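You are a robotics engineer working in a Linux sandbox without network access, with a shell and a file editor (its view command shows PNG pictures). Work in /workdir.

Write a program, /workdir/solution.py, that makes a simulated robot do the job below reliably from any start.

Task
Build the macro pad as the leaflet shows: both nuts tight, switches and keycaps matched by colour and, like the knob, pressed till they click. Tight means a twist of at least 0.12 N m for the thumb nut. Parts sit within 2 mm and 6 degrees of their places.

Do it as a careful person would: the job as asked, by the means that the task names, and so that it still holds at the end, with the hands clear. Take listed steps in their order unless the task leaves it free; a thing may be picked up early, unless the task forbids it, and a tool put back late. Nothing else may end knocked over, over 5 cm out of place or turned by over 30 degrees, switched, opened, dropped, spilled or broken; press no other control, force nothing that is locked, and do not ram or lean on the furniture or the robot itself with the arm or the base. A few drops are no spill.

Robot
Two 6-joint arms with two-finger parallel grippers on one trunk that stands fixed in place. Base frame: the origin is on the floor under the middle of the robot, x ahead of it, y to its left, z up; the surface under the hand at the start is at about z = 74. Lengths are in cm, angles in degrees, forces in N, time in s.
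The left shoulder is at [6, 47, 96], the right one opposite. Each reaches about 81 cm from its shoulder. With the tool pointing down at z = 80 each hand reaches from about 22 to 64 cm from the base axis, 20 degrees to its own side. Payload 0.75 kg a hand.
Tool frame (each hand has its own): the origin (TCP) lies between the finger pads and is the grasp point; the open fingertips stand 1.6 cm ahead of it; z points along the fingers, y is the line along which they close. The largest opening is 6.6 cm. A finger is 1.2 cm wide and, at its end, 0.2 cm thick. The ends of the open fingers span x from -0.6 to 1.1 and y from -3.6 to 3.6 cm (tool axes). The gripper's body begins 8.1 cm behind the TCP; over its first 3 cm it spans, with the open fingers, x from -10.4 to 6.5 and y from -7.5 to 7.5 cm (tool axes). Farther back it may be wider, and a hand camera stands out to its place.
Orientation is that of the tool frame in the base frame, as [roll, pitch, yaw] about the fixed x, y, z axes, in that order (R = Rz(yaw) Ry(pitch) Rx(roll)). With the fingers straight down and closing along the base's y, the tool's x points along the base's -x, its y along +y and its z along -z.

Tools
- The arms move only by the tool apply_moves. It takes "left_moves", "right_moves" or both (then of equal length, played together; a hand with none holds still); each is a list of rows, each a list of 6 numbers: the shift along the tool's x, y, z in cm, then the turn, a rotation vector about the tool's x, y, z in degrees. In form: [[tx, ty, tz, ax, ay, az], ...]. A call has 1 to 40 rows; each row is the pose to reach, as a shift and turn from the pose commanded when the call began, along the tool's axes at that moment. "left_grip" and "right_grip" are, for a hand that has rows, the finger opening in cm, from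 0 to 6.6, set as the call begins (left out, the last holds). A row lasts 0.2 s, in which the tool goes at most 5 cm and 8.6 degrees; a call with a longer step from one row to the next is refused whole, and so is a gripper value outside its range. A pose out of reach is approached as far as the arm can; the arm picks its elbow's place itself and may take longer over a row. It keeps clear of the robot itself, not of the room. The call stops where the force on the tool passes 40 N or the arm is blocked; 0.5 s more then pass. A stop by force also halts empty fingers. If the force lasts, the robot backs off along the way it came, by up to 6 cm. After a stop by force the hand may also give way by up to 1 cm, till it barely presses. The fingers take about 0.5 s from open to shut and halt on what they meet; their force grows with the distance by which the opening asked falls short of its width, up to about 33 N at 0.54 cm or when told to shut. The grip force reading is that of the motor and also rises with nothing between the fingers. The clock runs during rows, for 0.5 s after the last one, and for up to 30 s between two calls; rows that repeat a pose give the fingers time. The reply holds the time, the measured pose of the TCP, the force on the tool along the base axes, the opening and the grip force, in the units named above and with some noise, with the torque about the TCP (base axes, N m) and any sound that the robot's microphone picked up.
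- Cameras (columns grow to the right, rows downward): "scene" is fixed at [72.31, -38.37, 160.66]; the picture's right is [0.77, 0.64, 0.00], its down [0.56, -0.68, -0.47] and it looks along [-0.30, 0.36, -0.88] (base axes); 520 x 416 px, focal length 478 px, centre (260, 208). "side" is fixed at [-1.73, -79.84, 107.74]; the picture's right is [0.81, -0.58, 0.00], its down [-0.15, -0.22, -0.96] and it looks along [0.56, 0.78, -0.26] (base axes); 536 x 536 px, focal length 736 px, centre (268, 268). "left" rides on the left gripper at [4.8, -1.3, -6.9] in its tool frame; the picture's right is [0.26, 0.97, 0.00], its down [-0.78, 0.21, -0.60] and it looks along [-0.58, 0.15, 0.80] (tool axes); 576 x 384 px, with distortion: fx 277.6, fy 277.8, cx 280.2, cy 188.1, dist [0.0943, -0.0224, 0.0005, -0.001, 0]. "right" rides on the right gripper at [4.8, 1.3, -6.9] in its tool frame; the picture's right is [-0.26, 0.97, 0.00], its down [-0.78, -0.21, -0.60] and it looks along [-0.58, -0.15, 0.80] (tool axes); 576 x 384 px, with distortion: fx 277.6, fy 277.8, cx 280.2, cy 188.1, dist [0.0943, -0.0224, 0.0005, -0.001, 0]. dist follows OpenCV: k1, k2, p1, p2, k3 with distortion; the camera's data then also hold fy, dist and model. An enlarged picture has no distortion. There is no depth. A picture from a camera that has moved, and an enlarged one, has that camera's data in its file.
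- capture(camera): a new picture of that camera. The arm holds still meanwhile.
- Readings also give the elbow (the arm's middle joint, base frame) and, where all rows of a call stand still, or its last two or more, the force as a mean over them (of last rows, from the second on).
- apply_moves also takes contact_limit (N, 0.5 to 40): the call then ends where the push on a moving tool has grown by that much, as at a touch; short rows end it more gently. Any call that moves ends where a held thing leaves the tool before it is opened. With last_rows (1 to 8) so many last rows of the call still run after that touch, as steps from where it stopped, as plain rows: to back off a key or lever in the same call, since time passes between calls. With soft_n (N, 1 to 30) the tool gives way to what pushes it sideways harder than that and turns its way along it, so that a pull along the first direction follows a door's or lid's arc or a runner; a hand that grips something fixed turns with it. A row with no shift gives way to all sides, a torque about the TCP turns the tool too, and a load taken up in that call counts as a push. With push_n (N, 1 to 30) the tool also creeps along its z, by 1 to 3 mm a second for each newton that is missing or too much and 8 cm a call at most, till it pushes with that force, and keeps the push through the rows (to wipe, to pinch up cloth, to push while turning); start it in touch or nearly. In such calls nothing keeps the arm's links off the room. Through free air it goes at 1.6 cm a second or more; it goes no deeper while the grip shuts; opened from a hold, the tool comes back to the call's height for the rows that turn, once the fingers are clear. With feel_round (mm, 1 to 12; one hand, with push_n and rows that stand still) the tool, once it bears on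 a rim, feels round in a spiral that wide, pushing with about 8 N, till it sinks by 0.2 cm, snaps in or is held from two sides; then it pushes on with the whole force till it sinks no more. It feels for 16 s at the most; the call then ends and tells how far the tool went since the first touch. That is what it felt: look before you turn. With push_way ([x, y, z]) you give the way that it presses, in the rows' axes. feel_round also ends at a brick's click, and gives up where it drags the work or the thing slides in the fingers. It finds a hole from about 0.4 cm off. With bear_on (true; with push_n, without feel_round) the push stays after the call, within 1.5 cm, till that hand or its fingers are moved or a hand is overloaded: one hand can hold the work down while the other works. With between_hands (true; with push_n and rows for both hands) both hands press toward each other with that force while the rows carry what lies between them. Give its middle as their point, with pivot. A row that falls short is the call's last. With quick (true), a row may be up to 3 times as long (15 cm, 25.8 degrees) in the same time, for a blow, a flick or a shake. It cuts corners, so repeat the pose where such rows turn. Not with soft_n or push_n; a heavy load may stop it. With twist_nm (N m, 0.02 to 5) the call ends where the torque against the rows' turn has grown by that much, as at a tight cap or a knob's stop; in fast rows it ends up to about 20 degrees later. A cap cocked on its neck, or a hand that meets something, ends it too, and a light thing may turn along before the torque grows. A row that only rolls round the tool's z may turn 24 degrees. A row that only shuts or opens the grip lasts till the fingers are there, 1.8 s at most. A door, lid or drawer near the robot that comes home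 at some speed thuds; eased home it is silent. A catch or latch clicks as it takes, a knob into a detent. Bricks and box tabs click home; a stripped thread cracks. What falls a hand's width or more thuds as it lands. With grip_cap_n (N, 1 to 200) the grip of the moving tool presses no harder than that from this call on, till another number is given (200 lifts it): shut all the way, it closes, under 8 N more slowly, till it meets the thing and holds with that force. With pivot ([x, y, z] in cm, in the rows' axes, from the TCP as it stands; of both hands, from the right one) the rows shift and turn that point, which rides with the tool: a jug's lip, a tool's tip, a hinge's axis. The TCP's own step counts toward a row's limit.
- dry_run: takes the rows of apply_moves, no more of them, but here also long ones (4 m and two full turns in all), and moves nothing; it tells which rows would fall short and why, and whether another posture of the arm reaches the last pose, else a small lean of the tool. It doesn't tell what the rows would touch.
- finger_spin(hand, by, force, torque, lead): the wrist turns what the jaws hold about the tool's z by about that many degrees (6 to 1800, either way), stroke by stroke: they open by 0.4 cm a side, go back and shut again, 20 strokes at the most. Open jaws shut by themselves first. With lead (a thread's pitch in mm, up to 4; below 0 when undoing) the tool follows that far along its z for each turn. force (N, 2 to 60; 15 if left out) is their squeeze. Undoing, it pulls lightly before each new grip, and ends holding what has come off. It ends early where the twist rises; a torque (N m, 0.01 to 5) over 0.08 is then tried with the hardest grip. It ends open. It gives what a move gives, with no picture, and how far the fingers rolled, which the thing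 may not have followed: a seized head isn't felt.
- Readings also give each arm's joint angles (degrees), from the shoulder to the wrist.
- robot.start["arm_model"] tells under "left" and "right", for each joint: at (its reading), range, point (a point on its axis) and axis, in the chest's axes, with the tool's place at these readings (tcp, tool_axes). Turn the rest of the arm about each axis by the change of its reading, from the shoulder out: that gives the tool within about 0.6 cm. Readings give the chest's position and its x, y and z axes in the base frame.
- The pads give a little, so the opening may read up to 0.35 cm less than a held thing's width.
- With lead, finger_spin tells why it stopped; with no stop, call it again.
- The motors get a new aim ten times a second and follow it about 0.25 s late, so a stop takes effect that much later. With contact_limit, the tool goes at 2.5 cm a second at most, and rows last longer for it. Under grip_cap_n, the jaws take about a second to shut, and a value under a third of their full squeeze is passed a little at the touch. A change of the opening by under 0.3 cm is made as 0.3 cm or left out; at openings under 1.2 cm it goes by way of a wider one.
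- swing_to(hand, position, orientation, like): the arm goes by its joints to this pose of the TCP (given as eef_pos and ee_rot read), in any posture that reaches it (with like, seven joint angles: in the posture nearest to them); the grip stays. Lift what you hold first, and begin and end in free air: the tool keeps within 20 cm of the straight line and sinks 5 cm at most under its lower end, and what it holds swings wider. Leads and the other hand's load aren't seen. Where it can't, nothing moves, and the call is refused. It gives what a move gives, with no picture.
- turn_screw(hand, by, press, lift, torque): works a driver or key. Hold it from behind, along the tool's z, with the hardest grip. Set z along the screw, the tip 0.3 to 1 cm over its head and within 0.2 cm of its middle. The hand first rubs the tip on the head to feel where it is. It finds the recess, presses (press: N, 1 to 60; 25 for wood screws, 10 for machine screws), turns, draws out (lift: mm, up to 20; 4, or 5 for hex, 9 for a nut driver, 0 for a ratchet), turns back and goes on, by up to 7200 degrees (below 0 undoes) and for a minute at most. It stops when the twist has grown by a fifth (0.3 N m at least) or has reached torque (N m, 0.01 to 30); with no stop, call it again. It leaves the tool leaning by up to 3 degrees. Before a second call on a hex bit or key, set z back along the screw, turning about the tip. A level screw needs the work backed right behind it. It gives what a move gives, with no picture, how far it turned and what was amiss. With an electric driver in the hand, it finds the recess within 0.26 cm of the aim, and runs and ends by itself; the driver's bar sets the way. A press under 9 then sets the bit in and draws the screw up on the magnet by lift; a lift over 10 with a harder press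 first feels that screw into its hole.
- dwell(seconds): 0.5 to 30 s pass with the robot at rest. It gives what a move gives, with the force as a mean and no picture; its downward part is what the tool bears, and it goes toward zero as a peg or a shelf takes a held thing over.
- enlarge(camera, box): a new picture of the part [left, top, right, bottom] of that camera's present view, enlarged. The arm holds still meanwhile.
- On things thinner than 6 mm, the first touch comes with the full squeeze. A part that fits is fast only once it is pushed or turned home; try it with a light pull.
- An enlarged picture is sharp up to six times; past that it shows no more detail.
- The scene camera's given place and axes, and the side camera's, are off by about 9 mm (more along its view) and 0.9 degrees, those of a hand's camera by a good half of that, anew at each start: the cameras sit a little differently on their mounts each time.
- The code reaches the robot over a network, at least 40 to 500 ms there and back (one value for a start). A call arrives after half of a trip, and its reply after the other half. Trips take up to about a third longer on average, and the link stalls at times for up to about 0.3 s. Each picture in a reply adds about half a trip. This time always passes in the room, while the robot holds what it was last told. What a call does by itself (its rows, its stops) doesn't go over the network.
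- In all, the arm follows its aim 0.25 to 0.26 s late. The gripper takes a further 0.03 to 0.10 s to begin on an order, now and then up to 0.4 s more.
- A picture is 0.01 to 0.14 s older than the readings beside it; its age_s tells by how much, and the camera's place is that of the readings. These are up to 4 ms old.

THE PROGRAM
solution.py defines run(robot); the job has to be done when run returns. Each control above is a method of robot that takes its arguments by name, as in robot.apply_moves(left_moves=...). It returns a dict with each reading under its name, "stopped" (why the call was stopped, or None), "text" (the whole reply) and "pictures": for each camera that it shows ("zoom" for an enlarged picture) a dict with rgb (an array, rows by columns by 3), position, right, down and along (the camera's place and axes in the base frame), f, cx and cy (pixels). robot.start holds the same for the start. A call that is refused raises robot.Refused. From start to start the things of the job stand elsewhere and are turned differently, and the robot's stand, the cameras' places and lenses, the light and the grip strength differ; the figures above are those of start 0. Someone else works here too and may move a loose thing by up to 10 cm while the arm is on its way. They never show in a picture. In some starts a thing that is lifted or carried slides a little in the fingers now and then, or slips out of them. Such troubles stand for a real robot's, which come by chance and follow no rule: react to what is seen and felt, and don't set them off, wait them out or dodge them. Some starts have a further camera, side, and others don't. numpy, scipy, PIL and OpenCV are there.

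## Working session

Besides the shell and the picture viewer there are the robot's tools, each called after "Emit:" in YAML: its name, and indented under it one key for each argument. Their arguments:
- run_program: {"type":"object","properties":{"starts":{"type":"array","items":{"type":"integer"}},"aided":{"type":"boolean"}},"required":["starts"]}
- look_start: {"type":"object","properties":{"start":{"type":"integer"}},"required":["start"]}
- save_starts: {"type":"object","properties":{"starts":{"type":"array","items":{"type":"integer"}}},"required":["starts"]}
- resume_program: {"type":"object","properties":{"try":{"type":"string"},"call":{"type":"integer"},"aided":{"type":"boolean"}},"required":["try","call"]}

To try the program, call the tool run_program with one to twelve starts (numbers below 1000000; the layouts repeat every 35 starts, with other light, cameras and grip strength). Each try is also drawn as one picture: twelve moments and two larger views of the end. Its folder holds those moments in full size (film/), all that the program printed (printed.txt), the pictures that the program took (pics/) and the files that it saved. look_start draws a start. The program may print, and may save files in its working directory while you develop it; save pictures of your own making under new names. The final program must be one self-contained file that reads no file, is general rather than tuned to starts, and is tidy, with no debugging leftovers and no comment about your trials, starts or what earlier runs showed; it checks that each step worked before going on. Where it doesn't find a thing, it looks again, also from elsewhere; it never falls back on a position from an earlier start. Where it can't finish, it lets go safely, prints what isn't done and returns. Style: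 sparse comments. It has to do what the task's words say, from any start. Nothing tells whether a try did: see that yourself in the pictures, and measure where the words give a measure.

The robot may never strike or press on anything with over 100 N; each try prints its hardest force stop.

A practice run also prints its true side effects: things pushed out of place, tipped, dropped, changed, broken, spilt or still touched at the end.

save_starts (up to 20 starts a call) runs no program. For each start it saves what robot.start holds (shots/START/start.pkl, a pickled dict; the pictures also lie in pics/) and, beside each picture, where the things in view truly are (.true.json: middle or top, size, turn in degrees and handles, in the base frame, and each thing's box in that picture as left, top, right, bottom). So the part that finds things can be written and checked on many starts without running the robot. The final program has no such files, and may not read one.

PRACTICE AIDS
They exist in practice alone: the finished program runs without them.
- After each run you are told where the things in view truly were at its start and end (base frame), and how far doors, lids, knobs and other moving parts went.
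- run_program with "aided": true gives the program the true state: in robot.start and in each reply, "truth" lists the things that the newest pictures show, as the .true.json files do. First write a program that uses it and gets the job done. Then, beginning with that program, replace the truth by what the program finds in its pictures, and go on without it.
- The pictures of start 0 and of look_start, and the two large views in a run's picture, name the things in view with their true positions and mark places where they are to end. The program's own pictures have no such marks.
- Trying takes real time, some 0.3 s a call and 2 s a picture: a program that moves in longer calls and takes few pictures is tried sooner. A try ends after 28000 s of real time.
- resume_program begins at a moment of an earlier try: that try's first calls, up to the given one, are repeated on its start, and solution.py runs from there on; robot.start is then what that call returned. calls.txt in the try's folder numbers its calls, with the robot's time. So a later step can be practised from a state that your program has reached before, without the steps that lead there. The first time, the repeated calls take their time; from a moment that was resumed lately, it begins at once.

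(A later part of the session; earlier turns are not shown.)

View /workdir/view/m.png

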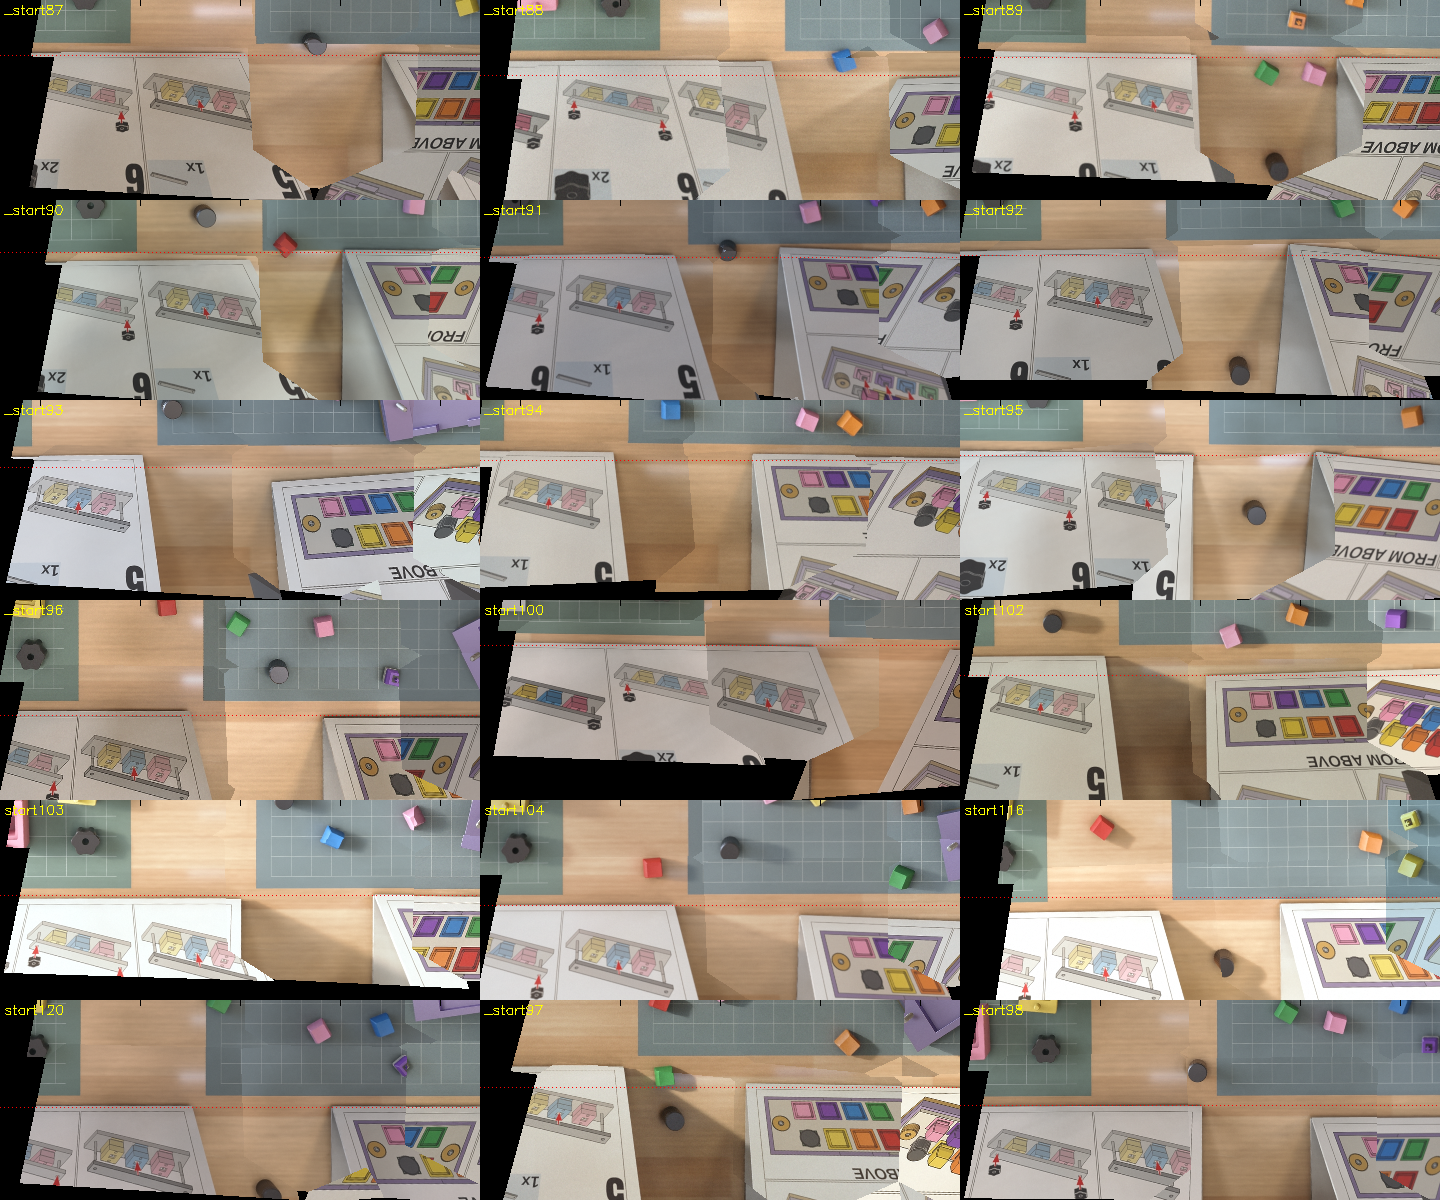

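```bash
cd /workdir; ls; wc -l src/*.py; ls runs | tail -30
```

```text
dev
pics
runs
shots
solution.py
src
start0
tools
view
   87 src/a_math.py
  157 src/b_shapes.py
  166 src/c_fit.py
  230 src/d_arm.py
  145 src/e_world.py
  100 src/f_move.py
  248 src/g_find.py
  263 src/h_handle.py
  131 src/i_tow.py
  251 src/j_build.py
 1778 total
034_start81
035_start70
035_start76
035_start78
035_start79
035_start81
036_start82
036_start83
036_start84
036_start86
037_start87
037_start88
037_start89
037_start90
037_start91
037_start92
037_start93
037_start94
037_start95
037_start96
038_start100
038_start101
038_start102
038_start103
038_start104
038_start116
038_start120
038_start97
038_start98
038_start99
```

```bash
cd /workdir; cat src/a_math.py src/b_shapes.py src/c_fit.py
```

```text
import copy
import functools
import itertools

import cv2
import numpy as np
from scipy.spatial import ConvexHull
from scipy.spatial.transform import Rotation

TABLE = 74.0
UP = np.array([0.0, 0.0, 1.0])


# ---------------------------------------------------------------- geometry

def turn(vector):
    return cv2.Rodrigues(np.radians(np.asarray(vector, float)))[0]


def turn_of(R):
    return np.degrees(Rotation.from_matrix(R[:3, :3]).as_rotvec())


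def frame(p=(0, 0, 0), R=None):
    M = np.eye(4)
    M[:3, 3] = p
    if R is not None:
        M[:3, :3] = R[:3, :3]
    return M


def flat(x, y, z=TABLE, yaw=0.0):
    return frame((x, y, z), turn((0, 0, yaw)))


def lifted(M, height):
    return frame((0, 0, height)) @ M


def inv(M):
    return frame(-M[:3, :3].T @ M[:3, 3], M[:3, :3].T)


def apply(M, points):
    return np.asarray(points, float) @ M[:3, :3].T + M[:3, 3]


def step(six):
    return frame(six[:3], turn(six[3:]))


def gap(A, B):
    """Shift and turn from A to B, in A's axes."""
    D = inv(A) @ B
    return np.r_[D[:3, 3], turn_of(D)]


def yaw_of(M):
    return np.degrees(np.arctan2(M[1, 0] - M[0, 1], M[0, 0] + M[1, 1]))


def tilt_of(M):
    return np.degrees(np.arccos(np.clip(M[2, 2], -1, 1)))


def wrap(angle, period=360.0):
    return (angle + period / 2) % period - period / 2


def norm(v):
    return float(np.linalg.norm(v))


def unit(v):
    v = np.asarray(v, float)
    return v / (np.linalg.norm(v, axis=-1, keepdims=True) + 1e-12)


def planar(points):
    """Places on the table, as complex numbers."""
    return np.asarray(points)[..., 0] + 1j * np.asarray(points)[..., 1]


def margin(spots, centre, axis, half):
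    """Distance of planar spots from a rectangle."""
    local = (spots - centre) / axis
    return np.hypot(np.maximum(np.abs(local.real) - half[0], 0), np.maximum(np.abs(local.imag) - half[1], 0))
# ---------------------------------------------------------------- shapes of the parts

class Shape:
    """Edges with the normals of their two faces, and convex solids that hide what is behind."""

    def __init__(self):
        self.edges, self.solids, self.arrays = [], [], None
        self.points = np.zeros((0, 3))

    def table(self):
        if self.arrays is None:
            self.arrays = [np.array(column) for column in zip(*self.edges)]
        return self.arrays

    def line(self, a, b, n1=UP, n2=UP, sharp=True):
        self.edges.append((np.array(a, float), np.array(b, float), n1, n2, sharp))

    def paint(self, ring):
        for a, b in zip(ring, np.roll(ring, -1, 0)):
            self.line(a, b)
        return self

    def solid(self, *rings):
        planes = ConvexHull(np.vstack(rings)).equations
        self.solids.append(np.unique(planes.round(5), axis=0))
        self.points = np.vstack([self.points, *rings])
        return self

    def body(self, *rings, convex=True, foot=True):
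        """A body through rings that run anticlockwise, from the bottom up."""
        sides = [unit(np.cross(np.roll(lo + hi, -1, 0) - lo - hi, hi - lo)) for lo, hi in zip(rings, rings[1:])]
        faces = [np.tile(-UP, (len(rings[0]), 1)), *sides, np.tile(UP, (len(rings[0]), 1))]
        for k, ring in enumerate(rings):
            for i, (a, b) in enumerate(zip(ring, np.roll(ring, -1, 0))):
                if k or foot:
                    self.line(a, b, faces[k][i], faces[k + 1][i], faces[k][i] @ faces[k + 1][i] < 0.95)
                if k < len(sides):
                    self.line(a, rings[k + 1][i], sides[k][i - 1], sides[k][i], sides[k][i - 1] @ sides[k][i] < 0.8)
        return self.solid(*rings) if convex else self

    def joined(self, other, pose, own=True, new=True):
        """Both shapes as one, with the edges of this one, of the new one, or both."""
        shape, R = Shape(), pose[:3, :3]
        edges = [(apply(pose, a), apply(pose, b), R @ n1, R @ n2, sharp) for a, b, n1, n2, sharp in other.edges]
        shape.edges = self.edges * own + edges * new
        shape.solids = self.solids + [planes @ inv(pose) for planes in other.solids]
        shape.points = np.vstack([self.points, apply(pose, other.points)])
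        return shape

    def distance(self, points):
        return np.min([(points @ planes[:, :3].T + planes[:, 3]).max(-1) for planes in self.solids], 0)


def polygon(corners, z):
    return np.array([(x, y, z) for x, y in corners], float)


def oblong(x0, x1, y0, y1, z):
    return polygon([(x0, y0), (x1, y0), (x1, y1), (x0, y1)], z)


def square(half, z, at=(0, 0), cut=0.0):
    h, c = half, half - cut
    corners = [(-c, -h), (c, -h), (h, -c), (h, c), (c, h), (-c, h), (-h, c), (-h, -c)]
    return polygon(corners if cut else corners[::2], z) + (*at, 0)


def circle(radius, z, at=(0, 0), sides=24):
    angles = np.linspace(0, 2 * np.pi, sides, endpoint=False)
    return polygon(zip(at[0] + radius * np.cos(angles), at[1] + radius * np.sin(angles)), z)


SEATS = {'red': (-3.9, 1.6), 'orange': (-1.3, 1.6), 'yellow': (1.3, 1.6), 'green': (-3.9, -1.6),
         'blue': (-1.3, -1.6), 'purple': (1.3, -1.6), 'pink': (3.9, -1.6)}
ENCODER, STUDS = (3.9, 1.6), ((-6.4, 0.0), (6.4, 0.0))
FLOOR, RIM, DECK, STUD_TOP = 1.2, 1.8, 2.3, 3.3
PAD_X, TIP_Z = 0.36, 1.665


def case_shape():
    long, wide, x, y, notch, usb = 7.8, 3.3, 5.36, 2.66, 1.51, (-4.07, -2.95)
    shape = Shape().body(oblong(-long, long, -wide, wide, 0.2), oblong(-long, long, -wide, wide, 0.79))
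    shape.solid(oblong(-long, long, -wide, wide, 0.2), oblong(-long, long, -wide, wide, FLOOR))
    for wall in ([(-long, -wide), (-notch, -wide), (-notch, -y), (-x, -y), (-x, y), (usb[0], y), (usb[0], wide), (-long, wide)],
                 [(usb[1], y), (-notch, y), (-notch, wide), (usb[1], wide)],
                 [(long, wide), (notch, wide), (notch, y), (x, y), (x, -y), (notch, -y), (notch, -wide), (long, -wide)]):
        shape.body(polygon(wall, FLOOR), polygon(wall, RIM), convex=False)
    for block in ((-long, -x, -wide, wide), (x, long, -wide, wide), (-long, -notch, -wide, -y), (notch, long, -wide, -y),
                  (notch, long, y, wide), (usb[1], -notch, y, wide), (-long, usb[0], y, wide)):
        shape.solid(oblong(*block, 0.2), oblong(*block, RIM))
    for x0, x1, side in ((-notch, notch, wide), (-notch, notch, -wide), (*usb, wide)):
        shape.line((x0, side, FLOOR), (x1, side, FLOOR))
    for at in STUDS:
        shape.body(circle(0.25, RIM, at, 12), circle(0.25, 3.18, at, 12), circle(0.15, STUD_TOP, at, 12))
    return shape


def encoder_shape():
    shape = Shape().body(square(0.66, 0.5, ENCODER), square(0.66, 1.17, ENCODER))
    return shape.body(circle(0.3, 1.17, ENCODER, 16), circle(0.3, 2.45, ENCODER, 16), circle(0.22, 2.57, ENCODER, 16))


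def board_shape():
    shape = encoder_shape().body(oblong(-5.3, 5.3, -2.6, 2.6, 0.03), oblong(-5.3, 5.3, -2.6, 2.6, 0.5))
    for x, y in SEATS.values():
        for dx, dy in ((0.4, 0), (0, 0.4), (-0.4, 0), (0, -0.4)):
            shape.paint(circle(0.135, 0.5, (x + dx, y + dy), 8))
    return shape.body(oblong(-3.94, -3.12, 2.6, 3.06, 0.06), oblong(-3.94, -3.12, 2.6, 3.06, 0.28))


def plate_shape():
    shape = Shape().body(oblong(-7.4, 7.4, -2.9, 2.9, 0.015), oblong(-7.4, 7.4, -2.9, 2.9, 0.5))
    for at in SEATS.values():
        shape.paint(square(1.09, 0.5, at))
    for at in STUDS:
        shape.paint(circle(0.288, 0.5, at, 12))
    return shape.paint(square(0.82, 0.5, ENCODER))


def switch_shape():
    shape = Shape().body(square(0.695, 0.08), square(0.695, 0.47)).body(square(0.78, 0.47), square(0.78, 0.59))
    shape.body(square(0.757, 0.59, cut=0.085), square(0.757, 0.85, cut=0.085), square(0.59, 1.15, cut=0.085))
    a, t = 0.2, 0.065
    cross = [(a, -t), (a, t), (t, t), (t, a), (-t, a), (-t, t), (-a, t), (-a, -t), (-t, -t), (-t, -a), (t, -a), (t, -t)]
    shape.body(polygon(cross, 1.15), polygon(cross, 1.5), convex=False, foot=False)
    shape.solid(oblong(-a, a, -t, t, 1.15), oblong(-a, a, -t, t, 1.5)).solid(oblong(-t, t, -a, a, 1.15), oblong(-t, t, -a, a, 1.5))
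    return shape.paint(square(0.341, 1.155))


def cap_shape():
    return Shape().body(square(0.9, 0.04, cut=0.077), square(0.9, 0.47, cut=0.077), square(0.707, 1.15, cut=0.072))


def nut_shape():
    shape = Shape().body(circle(0.89, 0.05), circle(0.89, 0.925), circle(0.844, 1.0))
    return shape.paint(circle(0.289, 1.0, sides=12))


def knob_shape():
    shape = Shape().body(circle(0.95, 0.05), circle(0.95, 1.28))
    return shape.body(circle(0.925, 1.28), circle(0.925, 1.46), circle(0.848, 1.55), foot=False)


def finger_shape(opening, extra=0.0):
    shape, grow = Shape(), np.array([-extra, extra])
    for side in (1, -1):
        root, tip = (sorted(side * (opening / 2 + grow + y)) for y in ((0.551, 2.781), (-0.004, 0.175)))
        shape.body(oblong(*grow + (-2.158, 1.997), *root, -4.1), oblong(*grow + (-0.132, 0.862), *tip, TIP_Z + extra))
    shape.edges = [(*edge[:4], False) for edge in shape.edges if max(edge[0][2], edge[1][2]) > 0]
    return shape


SHAPES = {'case': case_shape(), 'board': board_shape(), 'plate': plate_shape(), 'switch': switch_shape(),
          'cap': cap_shape(), 'nut': nut_shape(), 'knob': knob_shape(), 'encoder': encoder_shape(),
          'tray': Shape().solid(oblong(-6.5, 6.5, -12.2, 12.2, 0), oblong(-6.5, 6.5, -12.2, 12.2, 1.3))}


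# ---------------------------------------------------------------- fitting shapes to pictures

class Picture:
    def __init__(self, data):
        self.rgb = np.ascontiguousarray(data['rgb'])
        self.f, self.c = data['f'], np.array([data['cx'], data['cy']]) - 0.5
        self.size = np.array(self.rgb.shape[1::-1])
        gain = np.clip(150 / (np.percentile(self.rgb[::4, ::4].max(2), 80) + 1), 1, 3)
        smooth = cv2.GaussianBlur(np.minimum(self.rgb * np.float32(gain / 255), 1), (0, 0), 0.7)
        self.lab = cv2.cvtColor(smooth, cv2.COLOR_RGB2Lab)
        self.blockers, self.maps = [], {}

    def project(self, points):
        return self.f * points[..., :2] / np.maximum(points[..., 2:], 0.1) + self.c

    def ray(self, pixel):
        pixel = np.asarray(pixel, float)
        return np.concatenate([(pixel - self.c) / self.f, np.ones(pixel.shape[:-1] + (1,))], -1)

    def inside(self, pixels, margin=0):
        return np.all((pixels >= margin) & (pixels <= self.size - 1 - margin), -1)

    def read(self, pixels, image=None):
        maps = np.asarray(pixels, np.float32).reshape(len(pixels), -1, 2)
        values = cv2.remap(self.lab if image is None else image, maps, None, cv2.INTER_LINEAR,
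                           borderMode=cv2.BORDER_REPLICATE)
        return values.reshape(np.shape(pixels)[:-1] + values.shape[2:])


def hidden(points, blockers, slack=0.03):
    """Which points (camera frame) lie behind one of the (shape, pose) pairs."""
    out = np.zeros(len(points), bool)
    for shape, pose in blockers:
        back = inv(pose)
        eye, rays = back[:3, 3], points @ back[:3, :3].T
        for planes in shape.solids:
            room = -(planes[:, :3] @ eye + planes[:, 3] + slack)
            rate = rays @ planes[:, :3].T
            hit = room / np.where(np.abs(rate) < 1e-9, 1e-9, rate)
            enter = np.where(rate < 0, hit, 0).max(1)
            leave = np.where(rate >= 0, hit, 1).min(1)
            out |= enter < np.minimum(leave, 1)
    return out


def outline(pic, shape, pose, spacing=5.0, blockers=()):
    """Sample points on the edges that the picture should show, with their edge's number."""
    a, b, n1, n2, sharp = shape.table()
    eye = inv(pose)[:3, 3]
    sight = unit(eye - (a + b) / 2)
    f1, f2 = (n1 * sight).sum(1), (n2 * sight).sum(1)
    shown = np.flatnonzero((np.maximum(f1, f2) > np.where(sharp, 0.08, 0)) & (sharp | (f1 * f2 <= 0)))
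    length = np.linalg.norm(pic.project(apply(pose, a[shown])) - pic.project(apply(pose, b[shown])), axis=1)
    total = np.cumsum(np.minimum(length, 3000))
    marks = np.arange(spacing / 2, total[-1] if len(total) else 0, spacing)
    slot = np.searchsorted(total, marks)
    edge = shown[slot]
    share = (total[slot] - marks) / np.minimum(length, 3000)[slot]
    points = a[edge] + (b - a)[edge] * share[:, None]
    seen = apply(pose, points)
    keep = pic.inside(pic.project(seen), 3) & (seen[:, 2] > 1)
    keep[keep] = ~hidden(seen[keep], [(shape, pose), *pic.blockers, *blockers])
    return points[keep], unit(b - a)[edge[keep]], edge[keep]


def across(pic, pose, points, tangents):
    pixels = pic.project(apply(pose, points))
    along = unit(pic.project(apply(pose, points + 0.01 * tangents)) - pixels)
    return pixels, along, np.c_[-along[:, 1], along[:, 0]]


def find_edges(pic, pixels, along, normal, reach, count=3):
    """The strongest colour steps across each sample: their offsets and strengths."""
    stride = max(1.0, reach / 14)
    offsets = np.arange(-np.ceil(reach / stride) - 2, np.ceil(reach / stride) + 3) * stride
    grid = (pixels[:, None, None] + offsets[None, :, None, None] * normal[:, None, None]
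            + np.array([-2.0, 0, 2.0])[None, None, :, None] * along[:, None, None])
    profile = pic.read(grid).mean(2) * (0.8, 1, 1)
    slope = np.linalg.norm(profile[:, 2:] - profile[:, :-2], axis=2)
    left, mid, right = slope[:, :-2], slope[:, 1:-1], slope[:, 2:]
    peak = np.where((mid >= left) & (mid > right), mid, 0)
    fine = offsets[2:-2] + stride * np.clip(0.5 * (left - right) / np.minimum(left + right - 2 * mid, -1e-6), -0.5, 0.5)
    best = np.argsort(-peak, 1)[:, :count]
    return np.take_along_axis(fine, best, 1), np.take_along_axis(peak, best, 1)


class Fit:
    def __init__(self, pose, info=None, score=0.0, count=0):
        self.pose, self.info, self.score, self.count = pose, info, score, count

    def turned(self, angle):
        both = np.kron(np.eye(2), turn((0, 0, angle)))
        return Fit(self.pose @ flat(0, 0, 0, angle), both.T @ self.info @ both, self.score, self.count)


def fit(pic, shape, pose, spread, reach=0.3, blockers=(), prior=None, spacing=5.0):
    """Refine a pose (camera frame). Spread: how far it may lie from the prior, in its own axes."""
    prior = pose if prior is None else prior
    stiff = np.diag(1 / np.asarray(spread, float) ** 2)
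    scale = pic.f / norm(pose[:3, 3])
    last = max(2.5, 0.035 * scale)
    span = max(reach * scale, last)
    for span in np.geomspace(span, last, 2 + int(np.log(span / last) / 0.45)):
        points, tangents, _ = outline(pic, shape, pose, spacing, blockers)
        if len(points) < 12:
            return Fit(pose)
        pixels, along, normal = across(pic, pose, points, tangents)
        offset, strength = find_edges(pic, pixels, along, normal, span)
        trust = strength ** 2 / (strength ** 2 + 9.0) * (strength / (strength.max(1, keepdims=True) + 1e-6)) ** 0.5
        target = (pixels * normal).sum(1)[:, None] + offset
        for width in np.array([0.6, 0.45, 0.35, 0.3]) * span:
            seen = apply(pose, points)
            miss = target - (pic.project(seen) * normal).sum(1)[:, None]
            weight = trust * np.exp(-0.5 * (miss / width) ** 2)
            weight = weight / (weight.sum(1, keepdims=True) + 0.15)
            pull = pic.f / seen[:, 2:] * np.c_[normal, -(normal * seen[:, :2]).sum(1) / seen[:, 2]] @ pose[:3, :3]
            J = np.c_[pull, np.radians(np.cross(points, pull))]
            noise = (2.0 * width) ** 2 * max(1.0, len(points) / 150)
            info = (J * weight.sum(1)[:, None]).T @ J / noise
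            push = J.T @ (weight * miss).sum(1) / noise + stiff @ gap(pose, prior)
            pose = pose @ step(np.linalg.solve(info + stiff, push))
    match = (trust * np.exp(-0.5 * (miss / (0.5 * last)) ** 2)).max(1)
    return Fit(pose, info, float(match.mean()), len(points))


def edge_maps(pic, shrink):
    """Edge strength across each of eight directions, saturated and widened."""
    small = cv2.resize(pic.lab, None, fx=1 / shrink, fy=1 / shrink, interpolation=cv2.INTER_AREA) * np.float32((0.8, 1, 1))
    gx, gy = (cv2.Sobel(small, cv2.CV_32F, *d, scale=0.25) for d in ((1, 0), (0, 1)))
    xx, xy, yy = (gx * gx).sum(2), (gx * gy).sum(2), (gy * gy).sum(2)
    maps = []
    for angle in np.arange(8) * np.pi / 8:
        power = xx * np.cos(angle) ** 2 + xy * np.sin(2 * angle) + yy * np.sin(angle) ** 2
        share = (power / (xx + yy + 1e-6)) ** 3
        maps.append(cv2.GaussianBlur((share * power / (power + 30)).astype(np.float32), (0, 0), 0.8))
    return np.array(maps)


def search(pic, shape, poses, radius, spread, grain=0.1, tries=3, blockers=()):
    """Slide the outlines of the poses over the picture; refine the best places. Best fit first."""
    scale = pic.f / norm(poses[0][:3, 3])
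    shrink = max(1.0, round(2 * grain * scale) / 2)
    n = int(np.ceil(radius * scale / shrink))
    if shrink not in pic.maps:
        pic.maps[shrink] = edge_maps(pic, shrink)
    maps = np.pad(pic.maps[shrink], ((0, 0), (n + 1, n + 1), (n + 1, n + 1)))
    windows = np.lib.stride_tricks.sliding_window_view(maps, (2 * n + 1, 2 * n + 1), (1, 2))
    peaks = []
    for pose in poses:
        points, tangents, _ = outline(pic, shape, pose, 2.5 * shrink, blockers)
        if len(points) < 12:
            continue
        pixels, _, normal = across(pic, pose, points, tangents)
        u, v = np.round((pixels + 0.5) / shrink + 0.5).astype(int).T
        way = np.round(np.arctan2(normal[:, 1], normal[:, 0]) * 8 / np.pi).astype(int) % 8
        score = windows[way, v, u].mean(0)
        rows, columns = np.nonzero(score >= cv2.dilate(score, np.ones((5, 5))))
        for k in np.argsort(-score[rows, columns])[:tries]:
            sight = pic.ray(pic.project(pose[:3, 3]) + shrink * (np.array([columns[k], rows[k]]) - n))
            peaks.append((score[rows[k], columns[k]], len(points), frame(unit(sight) * norm(pose[:3, 3]), pose)))
    usual = np.median([peak[1] for peak in peaks] or [1])
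    peaks.sort(key=lambda peak: -peak[0] * min(1, peak[1] / usual))
    fits = [fit(pic, shape, pose, spread, 2.5 * grain, blockers) for _, _, pose in peaks[:tries]]
    return sorted(fits, key=lambda f: -f.score) or [Fit(poses[0])]
```

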